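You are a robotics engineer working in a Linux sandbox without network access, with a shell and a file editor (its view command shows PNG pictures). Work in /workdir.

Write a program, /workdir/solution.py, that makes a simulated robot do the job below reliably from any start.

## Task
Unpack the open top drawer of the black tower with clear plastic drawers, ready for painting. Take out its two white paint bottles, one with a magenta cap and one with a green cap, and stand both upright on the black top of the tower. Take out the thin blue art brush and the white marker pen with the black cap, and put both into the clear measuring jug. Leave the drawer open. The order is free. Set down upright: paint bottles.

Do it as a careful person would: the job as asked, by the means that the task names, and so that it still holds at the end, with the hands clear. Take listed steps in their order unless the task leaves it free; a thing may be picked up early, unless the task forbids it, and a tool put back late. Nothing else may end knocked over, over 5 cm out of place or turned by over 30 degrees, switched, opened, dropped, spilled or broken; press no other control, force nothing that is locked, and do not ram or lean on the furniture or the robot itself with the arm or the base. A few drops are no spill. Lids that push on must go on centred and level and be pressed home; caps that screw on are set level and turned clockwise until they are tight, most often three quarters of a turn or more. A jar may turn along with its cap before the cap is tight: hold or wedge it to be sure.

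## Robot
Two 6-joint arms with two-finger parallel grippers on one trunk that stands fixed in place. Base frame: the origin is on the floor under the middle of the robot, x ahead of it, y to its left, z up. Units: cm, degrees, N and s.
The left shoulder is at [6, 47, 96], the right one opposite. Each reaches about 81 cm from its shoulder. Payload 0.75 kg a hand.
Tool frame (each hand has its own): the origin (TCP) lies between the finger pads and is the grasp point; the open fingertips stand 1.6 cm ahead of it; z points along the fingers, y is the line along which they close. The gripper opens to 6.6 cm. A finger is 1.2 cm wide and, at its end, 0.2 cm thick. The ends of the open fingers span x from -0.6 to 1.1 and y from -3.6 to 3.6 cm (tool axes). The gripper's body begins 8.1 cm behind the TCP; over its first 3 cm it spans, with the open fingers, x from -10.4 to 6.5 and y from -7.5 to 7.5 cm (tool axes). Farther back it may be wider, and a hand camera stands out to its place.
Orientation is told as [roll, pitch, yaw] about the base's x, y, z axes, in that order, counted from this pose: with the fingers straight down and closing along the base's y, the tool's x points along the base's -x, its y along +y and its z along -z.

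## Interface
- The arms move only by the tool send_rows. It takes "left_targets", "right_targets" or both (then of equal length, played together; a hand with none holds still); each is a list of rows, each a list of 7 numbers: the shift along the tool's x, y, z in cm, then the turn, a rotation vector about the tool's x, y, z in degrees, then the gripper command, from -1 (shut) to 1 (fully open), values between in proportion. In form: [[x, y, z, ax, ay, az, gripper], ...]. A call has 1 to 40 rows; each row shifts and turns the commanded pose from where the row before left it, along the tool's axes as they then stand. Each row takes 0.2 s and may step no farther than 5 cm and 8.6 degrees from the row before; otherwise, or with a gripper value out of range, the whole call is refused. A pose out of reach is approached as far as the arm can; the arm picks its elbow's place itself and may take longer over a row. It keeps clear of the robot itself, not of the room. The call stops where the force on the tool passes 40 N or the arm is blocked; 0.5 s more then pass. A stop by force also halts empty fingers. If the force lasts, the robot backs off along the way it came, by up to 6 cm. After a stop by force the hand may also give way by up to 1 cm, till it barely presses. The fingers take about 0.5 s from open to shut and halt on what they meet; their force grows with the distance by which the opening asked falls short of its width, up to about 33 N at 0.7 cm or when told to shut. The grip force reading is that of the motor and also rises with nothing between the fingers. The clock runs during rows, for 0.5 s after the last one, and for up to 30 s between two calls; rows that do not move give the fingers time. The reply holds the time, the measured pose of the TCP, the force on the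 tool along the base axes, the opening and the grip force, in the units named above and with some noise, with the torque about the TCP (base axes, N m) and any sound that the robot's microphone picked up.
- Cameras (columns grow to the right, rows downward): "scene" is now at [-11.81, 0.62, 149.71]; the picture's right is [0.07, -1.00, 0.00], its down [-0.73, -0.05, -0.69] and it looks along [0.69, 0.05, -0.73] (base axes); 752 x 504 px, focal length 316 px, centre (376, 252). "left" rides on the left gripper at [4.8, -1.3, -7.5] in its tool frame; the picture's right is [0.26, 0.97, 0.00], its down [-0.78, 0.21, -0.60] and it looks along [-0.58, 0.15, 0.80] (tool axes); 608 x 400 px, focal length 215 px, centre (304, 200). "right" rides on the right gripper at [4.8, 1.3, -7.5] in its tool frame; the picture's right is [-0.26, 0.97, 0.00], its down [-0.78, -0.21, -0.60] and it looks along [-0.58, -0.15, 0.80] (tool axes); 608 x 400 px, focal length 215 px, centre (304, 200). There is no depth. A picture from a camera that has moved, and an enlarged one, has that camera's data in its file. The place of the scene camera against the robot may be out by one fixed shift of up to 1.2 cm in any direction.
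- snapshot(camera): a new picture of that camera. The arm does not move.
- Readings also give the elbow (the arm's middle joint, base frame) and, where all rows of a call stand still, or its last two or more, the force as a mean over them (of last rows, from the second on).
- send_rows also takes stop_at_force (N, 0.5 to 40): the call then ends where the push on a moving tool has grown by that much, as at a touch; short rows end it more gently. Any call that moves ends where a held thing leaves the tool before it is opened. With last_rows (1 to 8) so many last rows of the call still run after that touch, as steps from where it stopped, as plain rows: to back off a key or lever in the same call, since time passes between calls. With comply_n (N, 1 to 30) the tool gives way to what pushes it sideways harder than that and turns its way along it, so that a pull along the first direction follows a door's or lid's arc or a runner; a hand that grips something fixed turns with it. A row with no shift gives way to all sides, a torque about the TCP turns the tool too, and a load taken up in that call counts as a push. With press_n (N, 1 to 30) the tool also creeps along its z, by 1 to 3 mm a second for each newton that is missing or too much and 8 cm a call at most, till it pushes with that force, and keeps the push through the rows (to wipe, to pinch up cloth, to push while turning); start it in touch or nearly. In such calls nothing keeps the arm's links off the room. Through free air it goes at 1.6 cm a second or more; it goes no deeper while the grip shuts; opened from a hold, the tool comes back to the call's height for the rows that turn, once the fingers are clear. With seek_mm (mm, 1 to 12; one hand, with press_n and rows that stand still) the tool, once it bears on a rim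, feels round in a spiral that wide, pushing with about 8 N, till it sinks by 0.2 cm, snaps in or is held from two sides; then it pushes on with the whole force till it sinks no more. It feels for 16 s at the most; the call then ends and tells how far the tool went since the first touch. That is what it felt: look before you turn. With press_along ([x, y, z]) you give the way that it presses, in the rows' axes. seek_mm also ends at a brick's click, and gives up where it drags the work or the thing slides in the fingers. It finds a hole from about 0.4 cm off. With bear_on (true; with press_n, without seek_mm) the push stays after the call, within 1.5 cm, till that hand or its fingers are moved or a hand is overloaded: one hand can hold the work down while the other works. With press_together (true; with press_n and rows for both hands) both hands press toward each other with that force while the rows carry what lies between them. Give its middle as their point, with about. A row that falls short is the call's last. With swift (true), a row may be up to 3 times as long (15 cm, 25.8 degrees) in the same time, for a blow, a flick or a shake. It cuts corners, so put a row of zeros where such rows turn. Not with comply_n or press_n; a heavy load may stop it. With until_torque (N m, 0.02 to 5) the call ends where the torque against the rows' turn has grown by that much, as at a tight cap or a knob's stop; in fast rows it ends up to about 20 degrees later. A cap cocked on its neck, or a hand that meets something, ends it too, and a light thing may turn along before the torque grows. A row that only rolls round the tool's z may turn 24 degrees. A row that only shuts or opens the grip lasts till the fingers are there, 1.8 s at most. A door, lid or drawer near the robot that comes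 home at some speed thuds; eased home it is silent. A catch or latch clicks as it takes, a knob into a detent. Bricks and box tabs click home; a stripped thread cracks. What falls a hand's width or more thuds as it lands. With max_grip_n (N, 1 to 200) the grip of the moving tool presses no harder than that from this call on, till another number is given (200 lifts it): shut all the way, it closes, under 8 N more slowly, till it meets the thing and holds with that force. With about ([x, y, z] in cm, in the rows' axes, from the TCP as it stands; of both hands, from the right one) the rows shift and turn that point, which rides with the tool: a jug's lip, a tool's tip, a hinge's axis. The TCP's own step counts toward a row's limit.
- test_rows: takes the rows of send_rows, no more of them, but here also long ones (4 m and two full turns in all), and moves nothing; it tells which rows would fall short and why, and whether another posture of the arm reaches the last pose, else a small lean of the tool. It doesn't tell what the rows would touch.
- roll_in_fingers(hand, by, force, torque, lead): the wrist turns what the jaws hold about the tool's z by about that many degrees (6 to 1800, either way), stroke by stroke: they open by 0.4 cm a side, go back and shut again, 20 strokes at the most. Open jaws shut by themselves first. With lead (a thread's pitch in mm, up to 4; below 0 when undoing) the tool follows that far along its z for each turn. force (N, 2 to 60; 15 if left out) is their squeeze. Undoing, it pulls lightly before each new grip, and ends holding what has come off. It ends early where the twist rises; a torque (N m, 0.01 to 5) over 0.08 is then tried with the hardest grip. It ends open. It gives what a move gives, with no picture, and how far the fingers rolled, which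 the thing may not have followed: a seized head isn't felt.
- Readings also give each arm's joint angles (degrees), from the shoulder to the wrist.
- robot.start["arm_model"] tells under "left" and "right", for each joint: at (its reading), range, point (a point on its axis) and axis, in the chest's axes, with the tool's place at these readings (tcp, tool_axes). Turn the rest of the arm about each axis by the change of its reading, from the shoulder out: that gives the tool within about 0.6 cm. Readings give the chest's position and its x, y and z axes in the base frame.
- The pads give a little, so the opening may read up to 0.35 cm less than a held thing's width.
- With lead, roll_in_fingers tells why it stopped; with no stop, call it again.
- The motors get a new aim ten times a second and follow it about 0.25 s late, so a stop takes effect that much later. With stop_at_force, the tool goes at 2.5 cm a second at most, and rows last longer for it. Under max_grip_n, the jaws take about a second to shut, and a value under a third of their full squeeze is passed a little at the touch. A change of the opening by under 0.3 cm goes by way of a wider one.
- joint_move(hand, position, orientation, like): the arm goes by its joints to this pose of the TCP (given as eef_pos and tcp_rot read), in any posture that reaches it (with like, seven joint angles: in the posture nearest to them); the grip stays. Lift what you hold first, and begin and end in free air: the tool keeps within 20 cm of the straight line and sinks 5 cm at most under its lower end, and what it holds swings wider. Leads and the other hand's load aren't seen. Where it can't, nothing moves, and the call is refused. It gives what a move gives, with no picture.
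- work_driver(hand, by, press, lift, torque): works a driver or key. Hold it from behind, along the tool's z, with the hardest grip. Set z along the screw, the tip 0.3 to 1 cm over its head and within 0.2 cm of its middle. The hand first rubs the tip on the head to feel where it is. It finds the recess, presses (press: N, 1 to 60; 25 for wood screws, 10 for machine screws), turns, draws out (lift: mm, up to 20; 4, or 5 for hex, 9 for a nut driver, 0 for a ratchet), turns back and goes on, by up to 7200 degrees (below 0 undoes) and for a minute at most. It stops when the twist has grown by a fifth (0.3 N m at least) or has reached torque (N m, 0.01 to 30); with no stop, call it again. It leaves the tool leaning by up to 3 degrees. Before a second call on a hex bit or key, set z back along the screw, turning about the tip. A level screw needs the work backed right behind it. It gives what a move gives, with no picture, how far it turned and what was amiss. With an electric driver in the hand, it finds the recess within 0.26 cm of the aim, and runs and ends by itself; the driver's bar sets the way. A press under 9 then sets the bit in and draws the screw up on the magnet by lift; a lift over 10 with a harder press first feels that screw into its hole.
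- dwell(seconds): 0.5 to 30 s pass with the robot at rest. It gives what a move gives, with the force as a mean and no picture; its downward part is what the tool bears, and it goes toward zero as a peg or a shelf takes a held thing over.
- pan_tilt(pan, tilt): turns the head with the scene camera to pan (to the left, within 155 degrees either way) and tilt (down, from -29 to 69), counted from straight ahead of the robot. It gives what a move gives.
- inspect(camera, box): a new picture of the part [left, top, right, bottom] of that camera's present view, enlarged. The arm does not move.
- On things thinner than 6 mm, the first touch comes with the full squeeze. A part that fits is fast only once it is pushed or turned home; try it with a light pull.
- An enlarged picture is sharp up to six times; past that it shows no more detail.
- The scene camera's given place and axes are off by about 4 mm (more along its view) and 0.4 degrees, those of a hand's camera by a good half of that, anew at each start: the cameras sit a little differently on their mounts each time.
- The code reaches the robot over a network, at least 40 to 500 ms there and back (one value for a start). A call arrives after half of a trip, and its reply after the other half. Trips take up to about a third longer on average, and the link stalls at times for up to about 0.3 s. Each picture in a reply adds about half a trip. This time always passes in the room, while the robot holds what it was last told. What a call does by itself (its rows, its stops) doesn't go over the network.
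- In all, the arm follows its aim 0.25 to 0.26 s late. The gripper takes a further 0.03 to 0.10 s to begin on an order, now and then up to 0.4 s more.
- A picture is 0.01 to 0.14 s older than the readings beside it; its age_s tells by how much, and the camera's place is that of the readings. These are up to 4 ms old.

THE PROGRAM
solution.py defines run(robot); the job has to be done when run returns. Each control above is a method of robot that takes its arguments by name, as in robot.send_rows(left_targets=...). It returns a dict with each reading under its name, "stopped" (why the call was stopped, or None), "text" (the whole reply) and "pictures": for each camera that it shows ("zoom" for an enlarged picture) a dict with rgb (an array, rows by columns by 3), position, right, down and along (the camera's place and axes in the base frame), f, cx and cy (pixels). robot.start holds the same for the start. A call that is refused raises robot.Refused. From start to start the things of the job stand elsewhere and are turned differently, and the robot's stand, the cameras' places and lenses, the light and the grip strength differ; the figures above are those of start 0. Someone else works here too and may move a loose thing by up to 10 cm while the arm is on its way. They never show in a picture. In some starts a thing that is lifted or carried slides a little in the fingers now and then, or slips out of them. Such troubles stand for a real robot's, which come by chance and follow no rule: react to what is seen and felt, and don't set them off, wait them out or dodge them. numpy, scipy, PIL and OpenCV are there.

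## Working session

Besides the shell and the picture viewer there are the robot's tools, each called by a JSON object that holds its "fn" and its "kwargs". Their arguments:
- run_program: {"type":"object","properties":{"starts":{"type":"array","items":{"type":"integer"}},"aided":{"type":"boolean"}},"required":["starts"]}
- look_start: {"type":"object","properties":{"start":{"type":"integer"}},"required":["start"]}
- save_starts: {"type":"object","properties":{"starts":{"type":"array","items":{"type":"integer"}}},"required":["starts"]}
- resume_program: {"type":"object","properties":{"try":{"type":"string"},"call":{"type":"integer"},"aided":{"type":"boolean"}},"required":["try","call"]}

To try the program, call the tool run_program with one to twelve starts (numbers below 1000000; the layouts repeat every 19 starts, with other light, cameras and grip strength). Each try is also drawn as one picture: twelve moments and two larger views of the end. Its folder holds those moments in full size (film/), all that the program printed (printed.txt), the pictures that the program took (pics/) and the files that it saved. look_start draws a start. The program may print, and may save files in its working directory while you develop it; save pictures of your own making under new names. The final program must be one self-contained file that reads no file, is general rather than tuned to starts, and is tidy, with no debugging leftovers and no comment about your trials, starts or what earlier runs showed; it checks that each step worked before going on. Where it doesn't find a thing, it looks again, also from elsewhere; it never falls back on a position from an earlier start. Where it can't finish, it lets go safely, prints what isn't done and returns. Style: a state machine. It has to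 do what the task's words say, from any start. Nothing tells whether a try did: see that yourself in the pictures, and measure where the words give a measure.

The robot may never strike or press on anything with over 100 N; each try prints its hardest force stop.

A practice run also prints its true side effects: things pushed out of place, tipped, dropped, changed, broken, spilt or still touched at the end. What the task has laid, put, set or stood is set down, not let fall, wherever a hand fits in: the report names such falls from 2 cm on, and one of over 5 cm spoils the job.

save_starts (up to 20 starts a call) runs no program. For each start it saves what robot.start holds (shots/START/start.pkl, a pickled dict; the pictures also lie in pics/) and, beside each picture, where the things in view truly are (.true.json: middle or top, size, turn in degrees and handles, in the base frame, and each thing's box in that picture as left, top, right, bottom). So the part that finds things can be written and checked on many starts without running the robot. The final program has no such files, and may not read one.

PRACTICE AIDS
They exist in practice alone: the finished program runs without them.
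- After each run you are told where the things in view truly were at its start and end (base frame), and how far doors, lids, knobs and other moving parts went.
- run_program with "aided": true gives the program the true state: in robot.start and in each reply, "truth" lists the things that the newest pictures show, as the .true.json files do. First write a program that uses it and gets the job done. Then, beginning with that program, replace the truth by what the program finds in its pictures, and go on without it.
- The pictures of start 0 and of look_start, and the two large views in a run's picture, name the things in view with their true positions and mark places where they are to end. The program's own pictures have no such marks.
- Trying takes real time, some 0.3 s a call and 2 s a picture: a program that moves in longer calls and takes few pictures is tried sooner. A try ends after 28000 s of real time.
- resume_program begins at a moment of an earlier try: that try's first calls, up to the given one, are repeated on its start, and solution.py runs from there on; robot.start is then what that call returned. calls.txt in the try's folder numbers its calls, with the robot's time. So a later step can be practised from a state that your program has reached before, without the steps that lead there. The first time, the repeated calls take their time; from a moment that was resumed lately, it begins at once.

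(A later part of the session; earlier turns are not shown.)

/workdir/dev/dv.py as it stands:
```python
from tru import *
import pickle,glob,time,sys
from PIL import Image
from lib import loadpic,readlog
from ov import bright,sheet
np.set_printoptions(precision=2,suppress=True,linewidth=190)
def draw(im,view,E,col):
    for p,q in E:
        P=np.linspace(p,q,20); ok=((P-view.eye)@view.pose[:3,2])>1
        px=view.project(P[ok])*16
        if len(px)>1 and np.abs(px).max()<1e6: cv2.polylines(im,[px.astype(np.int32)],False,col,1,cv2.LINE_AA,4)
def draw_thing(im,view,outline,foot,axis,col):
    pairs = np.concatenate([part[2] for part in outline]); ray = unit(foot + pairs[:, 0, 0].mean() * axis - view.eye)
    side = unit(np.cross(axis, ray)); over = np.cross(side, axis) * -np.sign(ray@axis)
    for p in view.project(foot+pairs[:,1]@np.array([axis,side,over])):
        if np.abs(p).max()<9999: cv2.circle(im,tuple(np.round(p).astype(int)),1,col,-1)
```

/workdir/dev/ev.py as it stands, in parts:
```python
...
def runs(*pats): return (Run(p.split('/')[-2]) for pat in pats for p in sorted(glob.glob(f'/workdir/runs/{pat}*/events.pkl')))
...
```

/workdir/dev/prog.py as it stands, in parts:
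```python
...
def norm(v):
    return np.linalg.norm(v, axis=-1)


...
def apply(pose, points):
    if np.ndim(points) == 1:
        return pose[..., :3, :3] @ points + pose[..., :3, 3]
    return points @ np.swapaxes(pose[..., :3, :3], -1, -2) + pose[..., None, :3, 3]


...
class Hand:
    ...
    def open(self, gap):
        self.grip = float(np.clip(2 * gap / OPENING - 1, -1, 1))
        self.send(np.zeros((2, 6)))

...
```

```bash
cd /workdir; cat src/b_plan.py
```

```text
# ---------------------------------------------------------------- what is in the way

def box_distance(points, low, high):
    low, high = np.array(low, np.float32), np.array(high, np.float32)
    d = [np.maximum(low[i] - points[..., i], points[..., i] - high[i]) for i in range(len(low))]
    return np.sqrt(sum(np.maximum(x, 0) ** 2 for x in d)) + np.minimum(np.maximum.reduce(d), 0)


def line_distance(points, a, b):
    a, d = np.asarray(a, np.float32), np.subtract(b, a, dtype=np.float32)
    p = [points[..., i] - a[i] for i in range(len(a))]
    t = np.clip(sum(x * y for x, y in zip(p, d)) / (d @ d), 0, 1)
    return np.sqrt(sum((x - t * y) ** 2 for x, y in zip(p, d)))


class World:
    """The tower, the robot's own stand, the cups, the jug and the things as they were last seen."""

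    def __init__(self, arm, front):
        self.arm, self.front = arm, front
        self.things, self.cups, self.jug, self.handles = {}, [], None, ()

    def in_drawer(self, points):
        return box_distance(points, (self.front - DRAWER_LENGTH, -DRAWER_HALF), (self.front, DRAWER_HALF))

    def on_top(self, points):
        return box_distance(points, (-TOP_HALF, -TOP_HALF), (TOP_HALF, TOP_HALF))

    def distance(self, points, without=None):
        points = points.astype(np.float32)
        height = points[..., 2]
        d = [height - FLOOR_Z,
             np.hypot(self.in_drawer(points), np.maximum(height - RIM_Z, 0)) - 0.2,
             box_distance(points, (-TOP_HALF, -TOP_HALF, TOP_UNDER), (TOP_HALF, TOP_HALF, TOP_Z)),
             box_distance(points, (self.front, -9, 80), (self.front + 3, 9, RIM_Z)),
             box_distance(points, (-99, -99, 0), (24, -32, 199)),        # furniture beside the tower
             points[..., 0] + TOP_HALF,                                  # the wall behind it
             box_distance(apply(inv(self.arm.base).astype(np.float32), points), (-40, -61, 0), (19, 61, 84))]

        def section(foot):
            return vec(np.hypot(points[..., 0] - foot[0], points[..., 1] - foot[1]), height - TOP_Z)

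        d += [box_distance(section(cup), (-9, 0), (CUP_RIM, CUP_HEIGHT)) - 1 for cup in self.cups]
        if self.jug is not None:
            d.append(line_distance(section(self.jug), (JUG_FOOT, 0), (JUG_RIM, JUG_HEIGHT)) - 0.2)
            for way in self.handles:
                bar = self.jug + polar(JUG_HANDLE - 0.3, way, 12.5)
                d.append(line_distance(points, bar, bar - 9 * UP) - 1.2)
                d.append(line_distance(points, bar, self.jug + polar(JUG_RIM + 1, way, 12.5)) - 1.1)
                d.append(line_distance(points, self.jug + polar(-5.6, way, 13), self.jug + polar(-6.6, way, 14)) - 0.6)
        for thing in self.things.values():
            if thing.kind is not without:
                harmless = not thing.kind.bottle and abs(thing.axis[2]) < 0.1
                d.append(self.thing_distance(points, thing) + (0.7 if harmless else 0))
        return np.minimum.reduce(d)

    def hulls(self, without, vessels):
        """Balls round the other bottles, which hide what lies behind them, and round the jug and the cups."""
        hulls = [thing.balls() for kind, thing in self.things.items() if kind.bottle and kind is not without]
        sizes = [(cup, CUP_FOOT, CUP_RIM, CUP_HEIGHT) for cup in self.cups]
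        sizes.append((self.jug, JUG_FOOT, JUG_RIM, JUG_HEIGHT))
        ways = np.arange(0, 360, 30)
        return hulls + [np.c_[foot + np.vstack([polar(low, ways), polar(high, ways, height)]), np.full(24, 0.3)]
                        for foot, low, high, height in sizes if vessels and foot is not None]

    @staticmethod
    def thing_distance(points, thing):
        return np.minimum.reduce([line_distance(points, thing.at(a), thing.at(b)) - r for a, b, r in thing.kind.hull])

    def clearance(self, q, gap, load=None, without=None, ground=None):
        """How far forearm, palm, fingers and load are from all else; fingers and load may touch the ground."""
        elbow, tool = self.arm.links(q)
        parts = [(elbow, FOREARM_BALLS, False), (tool, PALM, False), (tool, finger_balls(gap), True)]
        if load is not None:
            parts.append((tool, load, True))
        centres, radii = [], []
        for pose, balls, may_touch in parts:
            points = apply(pose, balls[..., :3])
            if may_touch and ground is not None:
                points[..., 2] = np.maximum(points[..., 2], ground + balls[..., 3] + 3)
            centres.append(points)
            radii.append(np.broadcast_to(balls[..., 3], points.shape[:-1]))
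        room = self.distance(np.concatenate(centres, -2), without) - np.concatenate(radii, -1)
        each = np.minimum.reduceat(room, np.cumsum([0] + [r.shape[-1] for r in radii[:-1]]), -1)
        return -0.7 * np.logaddexp.reduce(-each / 0.7, -1)


def risk(clearance):
    return 12 * np.exp(-np.maximum(clearance, -3) / 0.7)


def strain(q):
    """The cost of a nearly straight elbow, of the wrist over the shoulder, and of a joint near its end."""
    shoulder, dip = np.radians(q[..., 1]), np.radians(q[..., 1] + q[..., 2] - 90)
    out = UPPER_ARM[0] * np.cos(shoulder) + UPPER_ARM[2] * np.sin(shoulder) + FOREARM * np.cos(dip)
    slack = np.maximum(np.minimum(q - JOINT_LOW, JOINT_HIGH - q).min(-1), 0)
    near_end = 1.5 * np.exp(-slack / 5) + 10 * np.exp(-slack / 1.1)
    return 3 * np.exp((44 - q[..., 2]) / 9) + 30 * np.exp(-out / 4) + near_end


# ---------------------------------------------------------------- ways through the free space

JOINT_LEVER = np.array([0.9, 0.8, 0.6, 0.22, 0.35, 0.2])      # cm of motion for a degree


def between(a, b, step=1.0):
    return np.linspace(a, b, int(norm((b - a) * JOINT_LEVER) / step) + 2)


def even(path, count):
    way = np.r_[0, np.cumsum(norm(np.diff(path, axis=0) * JOINT_LEVER) + 1e-6)]
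    return np.stack([np.interp(np.linspace(0, way[-1], count), way, joint) for joint in path.T], 1)


def plan_path(world, start, goal, gap, held=None, size=900):
    """Joint readings from start to goal that keep clear of everything, or None."""
    arm = world.arm
    load = held and held.balls()

    def clearance(q):
        return world.clearance(q, gap, load, held and held.kind)

    def toll(q):
        cost = 1 + 4 * risk(clearance(q)) + strain(q) + 3 * np.maximum(14 - q[..., 4], 0)
        if held is not None:
            tool = arm.tool(q)
            middle = apply(tool, held.middle())
            beside = np.minimum(world.in_drawer(middle), np.maximum(world.on_top(middle), middle[..., 0] - 22))
            cost += 0.4 * np.clip(beside + 6, 0, 12) + 0.1 * np.maximum(middle[..., 2] - 98, 0)
            if held.kind.bottle:
                cost += 25 * (1 - tool[..., 2, :3] @ held.axis)
        return cost

    def cost(paths):
        tolls = toll(paths)
        return (norm(np.diff(paths, axis=-2) * JOINT_LEVER) * (tolls[..., 1:] + tolls[..., :-1]) / 2).sum(-1)

    n = 5 * size
    base = start + np.clip(RNG.uniform(-0.6, 1.6, (n, 1)), 0, 1) * (goal - start)
    noise = (RNG.normal(size=(n, 6)) * [6, 6, 8, 16, 16, 16] + [2, 0, 16, 0, 0, 0]) * RNG.uniform(0.05, 1.2, (n, 1))
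    nodes = arm.solve(shift(noise[:, :3]) @ arm.tool(base) @ twist(noise * [0, 0, 0, 1, 1, 1]))
    nodes = nodes[np.isfinite(nodes[:, 0])]
    nodes = np.vstack([start, goal, nodes[clearance(nodes) > 0.5][:size]])
    tolls = np.minimum(toll(nodes), 25)
    length, j = cKDTree(nodes * JOINT_LEVER).query(nodes * JOINT_LEVER, min(len(nodes), 22))
    pairs = {tuple(sorted(p)) for p in zip(np.repeat(np.arange(len(nodes)), j.shape[1] - 1), j[:, 1:].ravel())}
    i, j = np.array(sorted(pairs | {(0, 1)})).T
    weight = norm((nodes[i] - nodes[j]) * JOINT_LEVER) * (tolls[i] + tolls[j]) / 2 + 1e-3
    index, tested = {pair: k for k, pair in enumerate(zip(i, j))}, np.zeros(len(i), bool)
    for _ in range(400):
        before = dijkstra(csr_matrix((weight, (i, j)), (len(nodes),) * 2), False, 1, True)[1]
        route = [0]
        while route[-1] != 1:
            route.append(before[route[-1]])
        edges = [k for k in (index[tuple(sorted(p))] for p in zip(route, route[1:])) if not tested[k]]
        if not edges:
            break
        edges = np.array(edges)
        count = int(norm((nodes[i[edges]] - nodes[j[edges]]) * JOINT_LEVER).max() / 1.5) + 3
        weight[edges] = cost(np.linspace(nodes[i[edges]], nodes[j[edges]], count, axis=1)) + 1e-3
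        tested[edges] = True

    count = int(np.clip(norm(np.diff(nodes[route], axis=0) * JOINT_LEVER).sum() / 1.8, 6, 70))
    path, t = even(nodes[route], count), np.linspace(0, 1, count)
    for _ in range(45):
        middle, width = RNG.uniform(0, 1), RNG.uniform(0.12, 0.5)
        first, last = np.searchsorted(t, [max(middle - width, 0), min(middle + width, 1)])
        piece = path[first:last + 1]
        if len(piece) > 2:
            bump = np.sin(np.linspace(0, np.pi, len(piece)))[:, None]
            straight = np.linspace(piece[0], piece[-1], len(piece))
            options = piece + bump * RNG.normal(size=(16, 1, 6)) / JOINT_LEVER * RNG.uniform(0.1, 1.2, (16, 1, 1))
            options[:3] = piece + np.reshape([0, 0.25, 0.7], (3, 1, 1)) * (straight - piece)
            options[3:, 1:-1] = np.clip(options[3:, 1:-1], JOINT_LOW, JOINT_HIGH)
            path[first:last + 1] = options[cost(options).argmin()]
            path = even(path, count)
    least = min(0.5, clearance(np.array([start, goal])).min() - 0.3)
    return path if clearance(even(path, 3 * count)).min() > least else None


# ---------------------------------------------------------------- where to take hold and to let go

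def backed(tool, distance):
    """The tool drawn back, partly along its own axis and partly upward."""
    return shift(np.asarray(distance)[..., None] * unit(0.5 * UP - tool[..., :3, 2])) @ tool


def rate(world, tools, gap, load=None, without=None, ground=None):
    """The risk of each row of poses (infinite where one is out of reach)."""
    q = world.arm.solve(tools)
    ok = np.isfinite(q).all((1, 2)) & (np.abs(np.diff(q, axis=1)).max((1, 2), initial=0) < 50)
    cost = np.full(len(tools), np.inf)
    if ok.any():
        gap = np.broadcast_to(gap, len(tools))[ok, None]
        load = load if load is None or load.ndim == 2 else load[ok, None]
        room = world.clearance(q[ok], gap, load, without, ground).min(1)
        cost[ok] = risk(room) + strain(q[ok]).max(1)
    return cost


def effort(world, tools, start):
    return 0.012 * np.nan_to_num(norm((world.arm.solve(tools) - start) * JOINT_LEVER))


def evolve(cost_of, low, high, size, rounds=7):
    """For each row of limits, the cheapest parameters that random trials find, and their cost."""
    low, high = (x[:, None].astype(float) for x in np.broadcast_arrays(np.atleast_2d(low), high))
    trials = RNG.uniform(low, high, (len(low), size, low.shape[2]))
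    points, costs, rows = trials[:, :0], np.zeros((len(low), 0)), np.arange(len(low))[:, None]
    for k in range(rounds):
        points = np.hstack([points, trials])
        costs = np.hstack([costs, cost_of(trials.reshape(-1, low.shape[2])).reshape(len(low), -1)])
        best = np.argsort(costs, 1)[:, :max(2, size // 25 >> k)]
        points, costs = points[rows, best], costs[rows, best]
        trials = points[:, RNG.integers(best.shape[1], size=size // 4)]
        trials = np.clip(trials + RNG.normal(size=trials.shape) * (high - low) * 0.13 * 0.72 ** k, low, high)
    return points[:, 0], costs[:, 0]


class Choice:
    """Grasps of a thing and places to let go of it, as functions of rows of parameters.

    A grasp: side of the camera, place along the thing, angle to its axis, end that goes down,
    turn about its axis, room between the fingers, swing of a lying stick as the fingers close.
    A put: two for the place, heading of the hand, two for the lean, height over the floor of the jug.
    """
    BACK = np.array([0, 3.0, 6.5])
    FREE = (0, -1, 1.2, -1), (1, 1, 3.4, 1)
    PUT_LOW, PUT_HIGH = np.array([-1, -1, -70, -1, -1, 0]), np.array([1, 1, 70, 1, 1, 3])

    def __init__(self, world, kind, spots):
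        self.world, self.kind, self.spots = world, kind, spots

    def squared(self, thing, p):
        """Foot and axis of the thing, and the place that is held, once the fingers have closed on it."""
        kind = self.kind
        s = np.where((p[:, 3] > 0.5) & (not kind.bottle), kind.length - p[:, 1], p[:, 1])
        axis = turn(Z, kind.swing * p[:, 6])[:, :3, :3] @ thing.axis
        return thing.at(s) - s[:, None] * axis, axis, thing.at(s)

    def grasps(self, thing, p):
        kind, upright = self.kind, thing.upright()
        other_end, (_, axis, centre) = (p[:, 3] > 0.5) & (not kind.bottle), self.squared(thing, p)
        along = np.where(other_end[:, None], -axis, axis)
        spin, swing = p[:, 4] * (180 if upright else 21), kind.swing * p[:, 6]
        tool = frame(centre, -along, (0, 1, 0) if upright else np.cross(along, UP)) @ turn(Z, spin)
        tool = tool @ turn(Y, p[:, 2]) @ turn(Z, 180 * p[:, 0])
        gap = np.minimum(kind.width(p[:, 1]) + p[:, 5] + np.abs(swing) / 30, OPENING)
        cost = 2.5 * np.exp(-(p[:, 5] - 1) / 0.6) + (swing / 10) ** 2
        if not upright:
            tips = apply(tool, np.array([[x, 0, 1.6] for x in (-0.2, 0.5)]))[..., 2].min(1)
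            sunk = np.maximum(thing.ground() + 0.1 - tips, 0) / np.maximum(-tool[:, 2, 2], 0.3)
            tool = tool @ shift(vec(0, 0, -sunk))
            cost += np.where(tool[:, 2, 2] > -0.55, np.inf, 0)
            cost += (spin / 8) ** 2 + 2.5 * other_end if kind is BRUSH else (spin / 14) ** 2
        return tool, gap, cost

    def held(self, thing, p):
        """Foot and axis of the thing in the tool's frame."""
        back, (foot, axis, _) = inv(self.grasps(thing, p)[0]), self.squared(thing, p)
        return apply(back, foot[:, None])[:, 0], (back[:, :3, :3] @ axis[..., None])[..., 0]

    def crowding(self, balls):
        """The risk that these balls come down on another thing."""
        return sum(risk((self.world.thing_distance(balls[..., :3], other) - balls[..., 3]).min(-1))
                   for other in self.world.things.values() if other.kind is not self.kind)

    def grasp_cost(self, thing, p, motion=np.eye(4)):
        """With motion, for the thing as it will lie in the drawer after that."""
        world, (tool, gap, cost) = self.world, self.grasps(thing, p)
        cost += risk((world.thing_distance(apply(tool, PALM[:, :3]), thing) - PALM[:, 3]).min(1))
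        tool, ground = motion @ tool, thing.ground() if motion.ndim == 2 else FLOOR_Z
        if not thing.upright():
            swung = moved_balls(motion, thing_balls(self.kind, *self.squared(thing, p)[:2]))
            walls = 30 * ramp(world.in_drawer(swung[..., :3]).max(1) + 1, 3)
            cost += np.abs(self.kind.swing * p[:, 6]) / 45 * (walls + self.crowding(swung))
            cost += 0.5 * self.crowding(moved_balls(tool, finger_balls(gap)))
        poses = np.concatenate([shift(3 * UP) @ tool[:, None], backed(tool[:, None], self.BACK)], 1)
        return cost + rate(world, poses, gap, None, self.kind, ground)

    def puts(self, foot, axis, p):
        """The thing's foot and axis are given in the tool's frame."""
        world, kind = self.world, self.kind
        if kind.bottle:
            place, along = vec(16 * p[:, 0], 16 * p[:, 1], TOP_Z), UP
            cost = self.spots(place)
        else:
            other_end = (norm(foot) < kind.length / 2)[..., None]
            foot, axis = np.where(other_end, foot + kind.length * axis, foot), np.where(other_end, -axis, axis)
            place = world.jug + vec(3.3 * p[:, 0], 3.3 * p[:, 1], JUG_FLOOR + 0.4 + p[:, 5])
            along = unit(vec(0.6 * p[:, 3], 0.6 * p[:, 4], 1))
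            topples = 1 - np.exp(-(norm(along[:, :2]) / 0.18) ** 2)       # a marker left standing is in the brush's way
            cost = 0.7 * p[:, 5] + 0.5 * p[:, 5] ** 2 + 5 * (1 - topples) * (kind is MARKER)
        outward = unit((place - world.arm.origin()) * [1, 1, 0])
        return frame(place, along, outward) @ turn(Z, p[:, 2]) @ inv(frame(foot, axis, UP)), cost

    def put_cost(self, foot, axis, p):
        tool, cost = self.puts(foot, axis, p)
        s = -(foot * axis).sum(-1)
        load, gap = thing_balls(self.kind, foot, axis), self.kind.width(s)
        cost += 2.2 * np.maximum(10 - s, 0) * (self.kind is BRUSH)       # its thin end gives a poor hold
        cost += rate(self.world, shift(vec(0, 0, [0, 3.5])) @ tool[:, None], gap, load, self.kind, TOP_Z)
        return cost + rate(self.world, backed(tool[:, None], self.BACK[::2]), gap + 1.6, None, self.kind, TOP_Z)

    def best_put(self, held, start):
        def cost_of(p):
            tools = self.puts(held.foot, held.axis, p)[0]
            return self.put_cost(held.foot, held.axis, p) + effort(self.world, tools, start)

        p, cost = evolve(cost_of, self.PUT_LOW, self.PUT_HIGH, 1600, 9)
        return p[0], cost[0]

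    def ways(self, thing):
        """Limits of the parameters for each way to hold the thing; a lying bottle is held by its middle."""
        places = (6.0, 8.0) if self.kind.bottle and not thing.upright() else self.kind.grip
        ways = [(side, s, angle) for side in (0, 1) for s in places for angle in self.kind.angles]
        return [np.hstack([ways, np.tile(x, (len(ways), 1))]) for x in self.FREE]

    def later_costs(self, thing, p):
        """The cost of the best put that each of these grasps allows."""
        foot, axis = self.held(thing, p)

        def put_cost(trials):
            each = len(trials) // len(p)
            return self.put_cost(np.repeat(foot, each, 0), np.repeat(axis, each, 0), trials)

        return evolve(put_cost, np.tile(self.PUT_LOW, (len(p), 1)), self.PUT_HIGH, 240)[1]

    def best_grasp(self, thing):
        """Parameters of the grasp that serves best for both taking and putting, and its cost."""
        p, cost = evolve(lambda p: self.grasp_cost(thing, p), *self.ways(thing), 160, 7)
        good = np.argsort(cost)[:14]
        p, cost = p[good], cost[good] + self.later_costs(thing, p[good])
        return p[cost.argmin()], cost.min()

    def best_detour(self, thing):
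        """A first grasp, the motion that lays the thing where a good grasp can follow, and the whole cost."""
        limits = [[(side, s, angle, *x) for side in (0, 1)]
                  for s, angle, x in zip(self.kind.length * np.array([0.25, 0.85]), (50, 90), self.FREE)]
        first, cost = evolve(lambda p: self.grasp_cost(thing, p), *limits, 1200)
        first, cost = first[[cost.argmin()]], cost.min()
        tool, gap, _ = (x[0] for x in self.grasps(thing, first))
        held = Thing(self.kind, *(x[0] for x in self.held(thing, first)))
        thing, load = held.moved(tool), held.balls()
        low, high = self.ways(thing)
        later = self.later_costs(thing, (low + high) / 2)
        good = np.argsort(later)[:14]

        def motion(p):
            return shift(vec(p[:, 7], p[:, 8], FLOOR_Z + self.kind.rest)) @ turn(Z, p[:, 9]) @ shift(-thing.middle())

        def second_cost(p):
            laid = motion(p) @ tool
            return (self.grasp_cost(thing, p, motion(p)) + np.abs(p[:, 9]) / 90
                    + self.crowding(moved_balls(laid, load + [0, 0, 0, 1]))
                    + rate(self.world, laid[:, None], gap, load, self.kind, FLOOR_Z)
                    + rate(self.world, backed(laid[:, None], self.BACK), gap, None, self.kind, FLOOR_Z))

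        low = np.hstack([low[good], np.tile((20, -13, -150), (len(good), 1))])
        high = np.hstack([high[good], np.tile((42, 13, 150), (len(good), 1))])
        p, rest = evolve(second_cost, low, high, 900)
        best = (rest + later[good]).argmin()
        return first[0], motion(p)[best], cost + rest[best] + later[good][best]


RIM_GAP = 4.4


def best_rim_grasp(world, start, pull):
    """The tool astride a side wall of the drawer, where closing the fingers does not move it along."""
    def tools(p):
        place = vec(p[:, 2], DRAWER_HALF * p[:, 0], RIM_Z - 0.8)
        return frame(place, -UP, (0, 1, 0)) @ turn(Y, p[:, 3]) @ turn(Z, 180 * p[:, 1])

    def cost_of(p):
        tool = tools(p)[:, None]
        poses = np.hstack([backed(tool, Choice.BACK), backed(shift([pull, 0, 0]) @ tool, Choice.BACK)])
        return rate(world, poses, RIM_GAP) + effort(world, tool[:, 0], start) + (p[:, 3] / 40) ** 2

    limits = [[(wall, side, along, lean) for wall in (-1, 1) for side in (0, 1)]
              for along, lean in ((TOP_HALF + 5, -55), (world.front - 6, 55))]
    p, cost = evolve(cost_of, *limits, 200)
    return tools(p)[cost.argmin()], cost.min()


SIGHTS = np.array([(x, y, z) for xs, step, z in (((13, 21, 29, 37, 45), 8, FLOOR_Z), ((29, 37, 45), 16, FLOOR_Z + 15),
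                                                 ((-8, 0, 8, 16), 16, TOP_Z), ((8, 16), 16, TOP_Z + 14))
                   for x in xs for y in range(-16, 17, step)])


def best_outlook(world, lens, scene, start, used):
    """Joint readings from which both cameras see into the drawer and onto the top, unlike those already used."""
    arm, points = world.arm, SIGHTS
    middle = points.mean(0)

    def tools(p):
        camera = frame(p[:, :3], unit(middle - p[:, :3]), (0, 1, 0)) @ turn(Z, p[:, 3]) @ turn(X, -p[:, 4])
        return camera @ inv(lens.pose)

    def cost_of(p):
        eye, tool = p[:, None, :3], tools(p)
        seen = lens.sample(lens.open, lens.project(apply(inv(tool), points))) > 0
        passing = eye + (points - eye) * ((TOP_Z - eye[..., 2:]) / (points[:, 2:] - eye[..., 2:]))
        seen &= (points[:, 2] >= TOP_Z) | (world.on_top(passing) > 0)
        q = np.nan_to_num(arm.solve(tool))
        balls = np.hstack([apply(arm.links(q)[0], FOREARM_BALLS[:, :3]), apply(tool, PALM[::2, :3])]) - scene.eye
        covered = (unit(balls) @ unit(points - scene.eye).T > np.cos(6 / norm(balls))[..., None]).any(1)
        cost = 30 * (1 - seen.mean(1)) + 30 * covered.mean(1) + 0.06 * norm(p[:, :3] - middle)
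        cost += rate(world, tool[:, None], OPENING) + effort(world, tool, start)
        cost += 0.3 * np.maximum(105 - tool[:, 2, 3], 0)
        for other in used:
            apart, rolled = norm((tool - arm.tool(other))[:, :3, 3]), q[:, 5] - other[5]
            cost += 8 * np.exp(-(apart / 13) ** 2) + 8 * np.exp(-(rolled / 70) ** 2)
        return cost

    p = evolve(cost_of, (15, -25, 100, -180, 10), (65, 40, 140, 180, 30), 3000)[0]
    return arm.solve(tools(p)[0])
```

```bash
cd /workdir; cat src/c_view.py; cat dev/wrap.py; cat dev/ed.py; cat dev/t_injug.py; cat dev/ev.py
```

```text
# ---------------------------------------------------------------- pictures, and the tower in them

def camera_pose(picture):
    pose = shift(picture["position"])
    u, _, vt = np.linalg.svd(np.transpose([picture["right"], picture["down"], picture["along"]]))
    pose[:3, :3] = u @ vt
    return pose


class View:
    """A picture and the pose of its camera."""

    def __init__(self, picture, pose, gains=1.0):
        self.pose, self.gains = pose, gains
        self.rgb = np.ascontiguousarray(picture["rgb"], np.uint8)
        self.f, self.centre = picture["f"], np.array([picture["cx"], picture["cy"]]) - 0.5
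        self.open, self.ends = np.ones(self.rgb.shape[:2], np.uint8), self.find_segments()
        self.log = np.log(cv2.GaussianBlur((self.rgb * gains).astype(np.float32), (0, 0), 0.7) + 12)

    @property
    def eye(self):
        return self.pose[:3, 3]

    def project(self, points):
        pose = self.pose.astype(points.dtype)
        local = (points - pose[:3, 3]) @ pose[:3, :3]
        return local[..., :2] / np.maximum(local[..., 2:], 0.01) * self.f + self.centre.astype(points.dtype)

    def rays(self, pixels):
        """In the camera's own frame."""
        return unit(vec(*np.moveaxis((pixels - self.centre) / self.f, -1, 0), 1))

    def sample(self, image, pixels):
        flat = np.clip(pixels.reshape(-1, 2), -9, 9999).astype(np.float32)
        grid = np.resize(flat, (len(flat) // 1024 + 1, 1024, 2))
        values = cv2.remap(image, grid, None, cv2.INTER_LINEAR, borderValue=0)
        return values.reshape(-1, *image.shape[2:])[:len(flat)].reshape(pixels.shape[:-1] + image.shape[2:])

    def hide(self, balls):
        """Mark what lies behind the hull of these balls as not seen."""
        ring = polar(1, np.arange(0, 360, 30)) @ self.pose[:3, :3].T
        points = (balls[:, None, :3] + balls[:, None, 3:] * ring).reshape(-1, 3)
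        points = points[(points - self.eye) @ self.pose[:3, 2] > 0.2]
        if len(points) > 2:
            cv2.fillConvexPoly(self.open, cv2.convexHull(self.project(points).astype(np.int32)), 0)

    def without(self, hulls):
        other = copy(self)
        other.open = self.open.copy()
        for balls in hulls:
            other.hide(balls)
        return other

    def hide_fingers(self, tool, gap):
        for side in (-1, 1):
            balls = np.vstack([FINGER, [2.1, 1.7, -5.9, 1.2], [1.2, 2.4, -7.4, 1.3]])
            self.hide(moved_balls(tool, (balls + [0, gap / 2, 0, 0]) * [1, side, 1, 1]))

    def hide_arm(self, elbow, tool, gap):
        self.hide_fingers(tool, gap)
        for pose, balls in ((tool, PALM[:10]), (tool, PALM[10:14]), (tool, PALM[14:]), (elbow, FOREARM_BALLS)):
            self.hide(moved_balls(pose, balls))

    def segments(self):
        """End points of the straight edges in the picture."""
        return self.ends[self.sample(self.open, self.ends.mean(1)) > 0]

    def find_segments(self):
        lab = cv2.cvtColor(cv2.GaussianBlur(self.rgb, (0, 0), 0.7).astype(np.float32) / 255, cv2.COLOR_RGB2Lab)
        finder = cv2.createLineSegmentDetector(cv2.LSD_REFINE_STD, 0.8, 0.6, 1.2)
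        found = [finder.detect(np.clip(c, 0, 255).astype(np.uint8))[0] for c in (lab[..., 0] * 3, lab[..., 2] * 5 + 90)]
        ends = np.concatenate([np.zeros((0, 2, 2))] + [x.reshape(-1, 2, 2) for x in found if x is not None])
        return ends[norm(ends[:, 0] - ends[:, 1]) > 14]


def tower_edges(eye, front):
    """The straight edges of the tower that show from eye."""
    h, w, edges = TOP_HALF, DRAWER_HALF, []
    for way in (0, 90, 180, 270):
        out, side = polar(h, way), polar(h, way + 90)
        near = eye @ out > h * h
        for z in [TOP_UNDER] * int(near) + [TOP_Z] * int(near == (eye[2] < TOP_Z)):
            edges.append((out - side + z * UP, out + side + z * UP))
    for z in (RIM_Z, FLOOR_Z - 0.3):
        edges += [((front, -w, z), (front, w, z))] + [((h, y, z), (front, y, z)) for y in (-w, w)]
    edges += [((front, y, FLOOR_Z), (front, y, RIM_Z)) for y in (-w, w)]
    edges += [((h - 0.3, y, 2), (h - 0.3, y, 65)) for y in (-w, w)]
    edges += [((h - 0.3, -w, z), (h - 0.3, w, z)) for z in (64.9, 43.0, 21.2)]
    return np.array(edges, float)


def fit_edges(view, ends, front, doubt, tries=5):
    """The twist of the camera that best lays the tower's edges on the segments with these ends.

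    Returns a score, the twist, and what the picture tells about it (an information matrix).
    """
    edges, rays = tower_edges(view.eye, front), view.rays(ends)
    corners = apply(inv(view.pose), edges)
    a, b = unit(corners[:, 0]), unit(corners[:, 1])
    normal = unit(np.cross(a, b))
    far = norm(np.cross(corners[:, 0], unit(corners[:, 1] - corners[:, 0])))
    gate = 3 * np.sqrt(np.trace(doubt[3:, 3:]) / 3 + np.trace(doubt[:3, :3]) / 3 * (57.3 / far) ** 2) + 0.8
    slack, middle = np.radians(np.minimum(gate, 12)), rays.mean(1)
    i, j = np.nonzero((np.abs(rays @ normal.T).max(1) < slack)
                      & (middle @ np.cross(normal, a).T > -slack / 2) & (middle @ np.cross(b, normal).T > -slack / 2)
                      & (np.abs(unit(np.cross(rays[:, 0], rays[:, 1])) @ normal.T) > np.cos(slack + 0.08)))
    if not len(i):
        return 0.0, np.zeros(6), np.zeros((6, 6))
    length, member = norm(rays[i, 0] - rays[i, 1]) * view.f / 25, np.eye(len(edges))[j]
    fine = np.hypot(40 / view.f, 57.3 * 0.16 / far[j])

    def misses(x):
        c = apply(inv(twist(x)), corners)
        return np.degrees(np.einsum("kij,kj->ki", rays[i], unit(np.cross(c[:, 0], c[:, 1]))[j]))

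    def support(miss, width):
        return np.exp(-(np.abs(miss).max(-1) / width) ** 2 / 2) * length

    start, prior = misses(np.zeros(6)), np.linalg.inv(doubt)
    slope = np.stack([misses(step) - start for step in 0.01 * np.eye(6)], -1) / 0.01
    guesses = RNG.multivariate_normal(np.zeros(6), 1.5 * doubt, 1000 * tries)
    guesses[0] = 0
    near = support(start + (guesses @ slope.reshape(-1, 6).T).reshape(len(guesses), -1, 2), 2.5 * fine)
    merit = np.sqrt(near @ member).sum(1) - 0.25 * ((guesses @ prior) * guesses).sum(1)
    fits = []
    for x in guesses[np.argsort(-merit)[:3 * tries:2]]:
        for width in (3, 2.4, 1.8, 1.4, 1.1, 1, 1):
            miss = misses(x)
            weight = support(miss, width * fine)
            total = weight @ member
            weight = weight / (1 + total[j]) / (width * fine) ** 2
            info = np.einsum("k,kia,kib->ab", weight, slope, slope)
            x = x - np.linalg.solve(info + prior, np.einsum("k,kia,ki->a", weight, slope, miss) + prior @ x)
        fits.append((np.sqrt(total).sum() - 0.25 * x @ prior @ x, x, info))
    return max(fits, key=lambda fit: fit[0])


def tower_guesses(view, count):
    """Unlike poses of the tower at which the picture shows a dark square with the drawer's rim before it."""
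    x, y = np.mgrid[-50:51, -50:51]

    def line(across, at, along, low, high):
        return np.maximum(1 - np.abs(across - at), 0) * ((along >= low) & (along <= high)) / (high - low)

    h, w = TOP_HALF, DRAWER_HALF
    kernels = (line(x, h, y, -h, h) - line(x, -h, y, -h, h), line(y, h, x, -h, h) - line(y, -h, x, -h, h),
               0.5 * line(x, OPEN_FRONT, y, -w, w), 0.5 * sum(line(y, k * w, x, h, OPEN_FRONT) for k in (-1, 1)))
    grid, peaks, guesses = vec(*np.mgrid[-120:121, -120:121], TOP_Z - 0.7), [], []
    for yaw in range(0, 90, 2):
        pose = shift([60, 0, 0]) @ turn(Z, yaw)
        shade = view.sample(view.log.mean(2), view.project(apply(pose, grid)))
        shade[shade < 2.4] = np.nan
        for quarter in range(4):
            slopes = np.nan_to_num(np.gradient(np.rot90(shade, -quarter)))
            maps = [np.clip(s / 0.1, -1, 1) for s in slopes] + [np.minimum(np.abs(s) / 0.03, 1) for s in slopes]
            merit = sum(cv2.filter2D(m, -1, k, borderType=cv2.BORDER_CONSTANT) for m, k in zip(maps, kernels))
            tops = np.where(merit >= cv2.dilate(merit, np.ones((5, 5), np.uint8)), merit, 0).ravel()
            for i in np.argsort(-tops)[:5]:
                peaks.append((tops[i], pose @ turn(Z, 90 * quarter) @ shift(grid.reshape(-1, 3)[i] * [1, 1, 0])))
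    corners = np.array([[-h, -h, 0], [OPEN_FRONT, h, 0]])
    for _, tower in sorted(peaks, key=lambda peak: -peak[0]):
        if len(guesses) < count and all(norm(apply(tower - other, corners)).max() > 4 for other in guesses):
            guesses.append(tower)
    return guesses


def find_tower(picture):
    """A score, and the pose of the robot's base in the tower's frame as this scene picture shows it."""
    camera = camera_pose(picture)
    view = View(picture, camera)
    ends = view.segments()

    def best_fit(towers):
        fits = []
        for tower in towers:
            view.pose = inv(tower) @ camera
            score, x, _ = fit_edges(view, ends, OPEN_FRONT, view_doubt(view, [1.2, 1.2, 0.6, 0.5, 0.5, 2]), 2)
            fits.append((score, view.pose @ twist(x) @ inv(camera)))
        return max(fits, key=lambda fit: fit[0])

    score, base = best_fit(tower_guesses(view, 40))
    for way in ([0, 1, 0], [1, 0, 0]):       # the tower has many parallel edges, so a fit may be off along one way
        score, base = best_fit(inv(base) @ shift(np.outer(np.arange(-15, 16, 3), way)))
    return score, base


def view_doubt(view, spread):
    """The doubt in the camera's twist, when the tower may be shifted and turned by so much."""
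    middle = inv(view.pose) @ shift(TOP_Z * UP)
    slope = untwist(middle @ twist(0.01 * np.diag(spread)) @ inv(middle)) / 0.01
    return slope.T @ slope


def calibrate(arm, view, q, mount, front):
    """Learn the arm's errors from a picture of its hand camera."""
    view.pose = arm.tool(q) @ mount
    slope = np.array([untwist(inv(view.pose) @ arm.links(q, arm.errors + step)[1] @ mount)
                      for step in 0.01 * np.eye(18)]).T / 0.01
    doubt = slope @ arm.doubt @ slope.T
    score, x, info = fit_edges(view, view.segments(), front, doubt)
    gain = arm.doubt @ slope.T @ np.linalg.inv(doubt)
    arm.errors = arm.errors + gain @ x
    arm.doubt = arm.doubt - gain @ (doubt - np.linalg.inv(np.linalg.inv(doubt) + info)) @ gain.T
    view.pose = arm.tool(q) @ mount
    return score, x


def white_balance(view):
    """Gains that take out the camera's colour cast, as the nearly black top shows it."""
    pixels = view.project(vec(*np.mgrid[-17:17:0.5, -17:17:0.5], TOP_Z).reshape(-1, 3))
    colours = view.sample(view.rgb, pixels)[view.sample(view.open, pixels) > 0]
    if len(colours) < 500:
        return view.gains
    top = colours[light(colours) <= np.median(light(colours))].mean(0) / TOP_TINT + 1
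    return np.clip(top.mean() / top, 0.8, 1.25)


def find_front(view, front):
    """Roughly how far the drawer stands out, if the view shows it better than this figure."""
    ends = view.segments()
    fronts = front + np.r_[0, -3:3.1:0.5]
    scores = [fit_edges(view, ends, x, 1e-4 * np.eye(6), 1)[0] for x in fronts]
    return fronts[np.argmax(scores)] if max(scores) > scores[0] + 1 else front


def drawer_travel(first, view, front):
    """How far the edges of the drawer's front have moved since the first view, or None if they don't show."""
    t, step, half, reach = np.linspace(-1, 1, 60), 0.05, 24, 100
    edges = [vec(front, (DRAWER_HALF - 1) * t, z) for z in (RIM_Z, FLOOR_Z - 0.3)]
    edges += [vec(front, y, (RIM_Z + FLOOR_Z) / 2 + 9 * t) for y in (-DRAWER_HALF, DRAWER_HALF)]
    slopes, seen = [], True
    for picture, count in ((first, half), (view, half + reach)):
        pixels = picture.project(np.array(edges)[:, :, None] + vec(step * np.arange(-count, count + 1), 0, 0))
        slopes.append(np.gradient(picture.sample(picture.log, pixels), axis=2))
        seen = seen & picture.sample(picture.open, pixels).all(-1)
    before, now = ((slope * seen[..., None, None]).sum(1) for slope in slopes)
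    match = np.array([unit(before.ravel()) @ unit(now[:, k:k + 2 * half + 1].ravel()) for k in range(2 * reach + 1)])
    return step * (match.argmax() - reach) if match.max() > 0.35 else None


"""Development wrapper: logs calls, states, detections and views."""
import os; os.environ['OMP_NUM_THREADS']='1'
import pickle,time,functools,numpy as np,prog
from lib import Rec
np.set_printoptions(precision=2,suppress=True,linewidth=200)
def go(robot,entry=None):
    robot=Rec(robot); out=open('trace.txt','w'); ev=open('events.pkl','wb'); views=[]
    def say(*a): print(f'[{robot._n}]',*a,file=out,flush=True)
    def event(*a): pickle.dump((robot._n,)+a,ev); ev.flush()
    J=prog.Job; job=J(robot); prog.print=lambda *a:(print(*a),say('PRINT',*a))
    def vid(v):
        v=getattr(v,'orig',v)
        if not hasattr(v,'n'):
            v.n=len(views); views.append(1); event('view',v.n,v.pose,np.packbits(v.open),getattr(v,'call',None))
        return v.n
    oi=prog.View.__init__
    def init(s,*a): oi(s,*a); s.call=robot._n; s.orig=s
    prog.View.__init__=init
    def state(name):
        f=getattr(J,name)
        @functools.wraps(f)
        def g(s):
            t=time.process_time(); say('==',name,s.kind and s.kind.name)
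            try: return f(s)
            finally:
                if s.world:
                    event('state',name,s.kind and s.kind.name,{k.name:(t.foot,t.axis) for k,t in s.world.things.items()},s.world.jug,s.world.handles,s.held and (s.held.foot,s.held.axis),s.hand.tool,s.arm.errors,s.arm.base)
                    say('   end',name,'tcp',s.hand.tool[:3,3],'q',s.hand.q,'gap',s.hand.gap,'front',s.world.front,'cpu %.1f'%(time.process_time()-t),*(['held',s.held.foot,s.held.axis] if s.held else []))
        setattr(J,name,g)
    for n in [n for n in 'locate learn_arm survey approach take_aim take carry check_load set_down lay_down release recover give_up finish withdraw slide_drawer'.split() if hasattr(J,n)]: state(n)
    def finder(name):
        f=getattr(prog,name)
        def g(*a,**k):
            r=f(*a,**k); vs=([x for x in a if isinstance(x,list) and x and isinstance(x[0],prog.View)]+[[a[-1]]])[0]
            k0=a[0]; nm=getattr(getattr(k0,'kind',k0),'name',None) or ([k.name for k,o in prog.OUTLINES.items() if o is k0]+['cup' if k0 is prog.CUP_OUTLINE else 'jug'])[0]
            ids=[vid(v) for v in vs]; gr=[x for x in a if isinstance(x,float)]
            if not(name=='find_upright' and nm=='jug'):
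                say('  ',name,nm[:7],*gr,ids,'%.2f'%r[0],*r[1:]); event('find',name,nm,ids,r,gr)
            return r
        setattr(prog,name,g)
    for n in 'find_upright find_lying find_near find_held find_in_jug find_jug'.split(): finder(n)
    oc=prog.calibrate
    def cal(arm,view,q,*a):
        b=arm.tool(q); r=oc(arm,view,q,*a); say('   calibrate %.1f'%r[0],prog.untwist(prog.inv(b)@arm.tool(q))); return r
    prog.calibrate=cal
    for n in ('best_grasp','best_put','best_detour'):
        def mk(n,f):
            def g(s,*a): r=f(s,*a); say('  ',n,r[0],'cost %.1f'%r[-1]); return r
            return g
        setattr(prog.Choice,n,mk(n,getattr(prog.Choice,n)))
    of=prog.Hand.follow
    def fol(s,path):
        try: of(s,path)
        finally: event('follow',path[0],path[-1],s.q,s.lead,job.held is not None and job.kind.bottle,len(path))
    prog.Hand.follow=fol
    ot=prog.Hand.touch_down
    def td(s,*a):
        z=s.tool[2,3]; r=ot(s,*a); say('   touch',r,'from %.2f to %.2f'%(z,s.tool[2,3]),'tips %.2f'%prog.apply(s.tool,np.array([[x,y*(s.gap/2+.2),1.6] for x in(-.2,.5) for y in (-1,1)]))[:,2].min(),*(['foot',prog.apply(s.tool,job.held.foot)] if job.held else [])); return r
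    prog.Hand.touch_down=td
    job.run()
def sub(f,a,b,n=1):
    s=open('/workdir/src/'+f).read(); assert a in s,(f,a); open('/workdir/src/'+f,'w').write(s.replace(a,b) if n==0 else s.replace(a,b,n))
def between(f,a,b,new):
    s=open('/workdir/src/'+f).read(); i=s.index(a); j=s.index(b,i) if b else len(s); open('/workdir/src/'+f,'w').write(s[:i]+new+s[j:])
from ev import *
S={}
for R in runs(*sys.argv[1:]):
    if R.start==213: continue
    for e in R.ev:
        if e[1]!='find': continue
        T,jug,cups=truth_at(R,e[0])
        if jug is None: continue
        if e[2]=='find_in_jug':
            k=NAMES[e[3]]; t=T.get(k); 
            if t is None: continue
            inside=norm((t.middle()-jug[0])[:2])<6.5 and t.middle()[2]>91
            good=inside and norm(Thing(k,*e[5][1:]).middle()-t.middle())<2.5
            S.setdefault((k.name,'in good' if good else 'in, off' if inside else 'OUT'),[]).append((e[5][0],R.start))
        if e[2]=='find_jug':
            held=any(x[1]=='find' and x[2]=='find_held' and x[0]==e[0] for x in R.ev)
            d=norm(e[5][1]-jug[0]); S.setdefault(('jug','held' if held else 'free','<1' if d<1 else '<2' if d<2 else 'OFF'),[]).append((e[5][0],R.start))
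for k in sorted(S):
    v=sorted(S[k]); x=np.array([a for a,b in v]); print(k,len(v),np.percentile(x,[0,5,25,50,75,95,100]).round(2),' '.join('%.2f(%d)'%a for a in (v[-5:] if k[-1] in('OUT','OFF') else v[:5])))
from dv import *
import os
NAMES={k.name:k for k in KINDS}
class Run:
    def __init__(s,run):
        if not os.path.isdir(f'/workdir/runs/{run}'): run=os.path.basename(glob.glob(f'/workdir/runs/{run}*')[0])
        s.run=run; s.start=int(run.split('start')[1].split('_')[0]); s.ev=[]; f=open(f'/workdir/runs/{run}/events.pkl','rb')
        while True:
            try: s.ev.append(pickle.load(f))
            except EOFError: break
        s.log=readlog(run); s.B=base_of(s.start); s.vs={e[2]:e for e in s.ev if e[1]=='view'}; s.cache={}
        s.pic=dict(zip([l[0] for l in s.log if l[1] in('inspect','snapshot')],sorted([f for f in glob.glob(f'/workdir/runs/{run}/pics/*.png') if '/000_' not in f],key=lambda f:int(os.path.basename(f).split('_')[0]))))
    def view(s,n):
        if n not in s.cache:
            _,_,_,pose,op,call=s.vs[n][:6]; f=s.pic[call]
            v=View(loadpic(f),pose); v.open=np.unpackbits(op)[:v.open.size].reshape(v.open.shape); v.call=call; s.cache[n]=v
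        return s.cache[n]
    def raw(s,call):
        "latest truth entries up to call, in the tower frame"
        out={}
        for n,_,_,r in s.log:
            if n>call: break
            for t in r.get('truth') or []: out[t['name']]=(n,t)
        return out
    def truth(s,call): return from_truth([t for n,t in s.raw(call).values()],s.B)
def show(run,ids,out='/workdir/v/a.png',cols=2,least=.5,scale=1,marks=True):
    R=Run(run); ims=[]
    for n in ids:
        v=R.view(n); im=bright(v.rgb,.8)
        if marks: im[v.open==0]=im[v.open==0]*.7+np.array([0,0,40])
        for e in R.ev:
            if marks and e[1]=='find' and n in e[4] and e[5][0]>least and e[5][1] is not None:
                if e[3] in('jug','cup'): draw_thing(im,v,JUG_OUTLINE if e[3]=='jug' else CUP_OUTLINE,e[5][1],UP,(255,0,0))
                else: draw_thing(im,v,OUTLINES[NAMES[e[3]]],e[5][1],e[5][2],(0,255,255) if e[2]=='find_lying' else (255,255,0))
        cv2.putText(im,f'{n} c{v.call}',(4,16),0,.5,(255,255,255)); ims.append(cv2.resize(im,None,fx=scale,fy=scale,interpolation=cv2.INTER_AREA if scale<1 else cv2.INTER_CUBIC))
    sheet(ims,cols,out)
def truth_at(R,call):
    "things (any pose), jug, cups as last seen up to this call"
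    T={};jug=None;cups=[]
    for n,_,_,r in R.log:
        if n>call: break
        L=r.get('truth') or []; C={}
        for t in L:
            if 'centre' in t: C.setdefault(t['name'],[]).append((apply(R.B,np.array(t['centre'],float)),t))
        for name,l in C.items():
            c,t=l[0]; d=R.B[:3,:3]@polar(1,t.get('yaw',0))
            if 'paint bottle' in name:
                k=MAGENTA if 'magenta' in name else GREEN; lids=[x for x,_ in C.get('lid',[]) if abs(norm(x-c)-6.9)<.4]
                a=UP if t['tilt']<2 or not lids else unit(lids[0]-c); T[k]=Thing(k,c-7.4*a,a); T[k].sure=t['tilt']<2 or bool(lids); T[k].n=n
            elif name=='marker pen':
                cap=C.get('marker cap'); a=unit(cap[0][0]-c) if cap else np.cross(UP,d); T[MARKER]=Thing(MARKER,c-5.95*a,a); T[MARKER].sure=bool(cap) or abs(t['tilt']-90)<3; T[MARKER].n=n
            elif 'brush' in name: 
                lo,hi=t['foot_top_z']; el=0 if hi-lo<1.3 else np.arcsin(min((hi-lo-.15)/22.5,1)); a=d*np.cos(el)+UP*np.sin(el)
                T[BRUSH]=Thing(BRUSH,c-11.25*a,a); T[BRUSH].sure=el==0; T[BRUSH].n=n; T[BRUSH].other=Thing(BRUSH,c-11.25*a*[1,1,-1],a*[1,1,-1])
            elif 'jug' in name: jug=(np.r_[(c-1.5*d)[:2],88.],np.degrees(np.arctan2(d[1],d[0]))%360)
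            elif 'cup' in name and len(l)>=len(cups): cups=[np.r_[x[:2],88.] for x,_ in l]
    return T,jug,cups
def runs(*pats): return (Run(p.split('/')[-2]) for pat in pats for p in sorted(glob.glob(f'/workdir/runs/{pat}*/events.pkl')))
if __name__=='__main__':
    show(sys.argv[1],[int(x) for x in sys.argv[2].split(',')],marks='raw' not in sys.argv,cols=3 if '3' in sys.argv[3:] else 2)
```

```bash
cd /workdir/dev; ls ../runs | awk -F_ '{print $1}' | sort | uniq -c | tail -12; cat > t_moved.py <<'E'
from ev import *
for R in runs(*sys.argv[1:]):
    last={}; out=[]
    for n,_,_,r in R.log:
        L=r.get('truth') or []; C={}
        for t in L:
            if 'centre' in t and ('jug' in t['name'] or 'cup' in t['name']): C.setdefault(t['name'],[]).append(apply(R.B,np.array(t['centre'],float)))
        for name,l in C.items():
            for c in l:
                old=last.setdefault(name,[])
                if n<3 or not old: 
                    if all(norm(c-o)>1 for o in old): old.append(c)
                elif min(norm(c-o) for o in old)>1: out.append((n,name,round(float(min(norm(c-o) for o in old)),1))); old.append(c)
    notw=sum(1 for l in open(f'/workdir/runs/{R.run}/trace.txt') if 'not where it was' in l)
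    print(R.run,out,notw)
E
python3 t_moved.py 019 020 021 022 023 024
```

```text
     12 013
      1 014
      1 015
      1 016
     12 017
      2 018
      1 019
      1 020
     12 021
      6 022
     12 023
     12 024
021_start106 [(13, 'spare paper cup', 11.0)] 0
021_start107 [(13, 'spare paper cup', 11.0)] 0
021_start108 [(14, 'spare paper cup', 11.0)] 0
021_start112 [(14, 'spare paper cup', 11.0)] 0
021_start125 [(15, 'spare paper cup', 11.0)] 0
021_start39 [(14, 'spare paper cup', 11.0)] 0
021_start49 [(13, 'spare paper cup', 11.0)] 1
021_start51 [(14, 'spare paper cup', 11.0)] 0
021_start77 [(14, 'spare paper cup', 11.0)] 0
021_start87 [(13, 'spare paper cup', 11.0)] 0
021_start89 [(13, 'spare paper cup', 11.0)] 0
021_start96 [(14, 'spare paper cup', 11.0)] 0
022_start107 [(13, 'spare paper cup', 11.0)] 0
022_start108 [(13, 'spare paper cup', 11.0)] 0
022_start125 [(12, 'spare paper cup', 11.0)] 0
022_start49 [(14, 'spare paper cup', 11.0)] 0
022_start51 [(13, 'spare paper cup', 11.0)] 0
022_start87 [(13, 'spare paper cup', 11.0)] 0
023_start200 [(13, 'spare paper cup', 11.0)] 0
023_start201 [(13, 'spare paper cup', 11.0)] 0
023_start202 [(16, 'spare paper cup', 11.0)] 0
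023_start203 [(13, 'spare paper cup', 11.0)] 0
023_start204 [(21, 'spare paper cup', 11.0)] 0
023_start205 [(16, 'spare paper cup', 11.0)] 0
023_start206 [(15, 'spare paper cup', 11.0)] 0
023_start207 [(13, 'spare paper cup', 11.0)] 1
023_start208 [(13, 'spare paper cup', 11.0)] 0
023_start209 [(12, 'spare paper cup', 11.0)] 0
023_start210 [(14, 'spare paper cup', 11.0)] 0
023_start211 [(14, 'spare paper cup', 11.0)] 0
024_start212 [(14, 'spare paper cup', 11.0)] 0
024_start213 [(171, 'spare paper cup', 11.0)] 2
024_start214 [(15, 'spare paper cup', 11.0)] 0
024_start215 [(13, 'spare paper cup', 11.0)] 1
024_start216 [(14, 'spare paper cup', 11.0)] 0
024_start217 [(14, 'spare paper cup', 11.0)] 0
024_start218 [(14, 'spare paper cup', 11.0)] 0
024_start219 [(15, 'spare paper cup', 11.0)] 0
024_start220 [(13, 'spare paper cup', 11.0)] 0
024_start221 [(13, 'spare paper cup', 11.0)] 0
024_start222 [(14, 'spare paper cup', 11.0)] 0
024_start224 [(13, 'spare paper cup', 11.0)] 0
```

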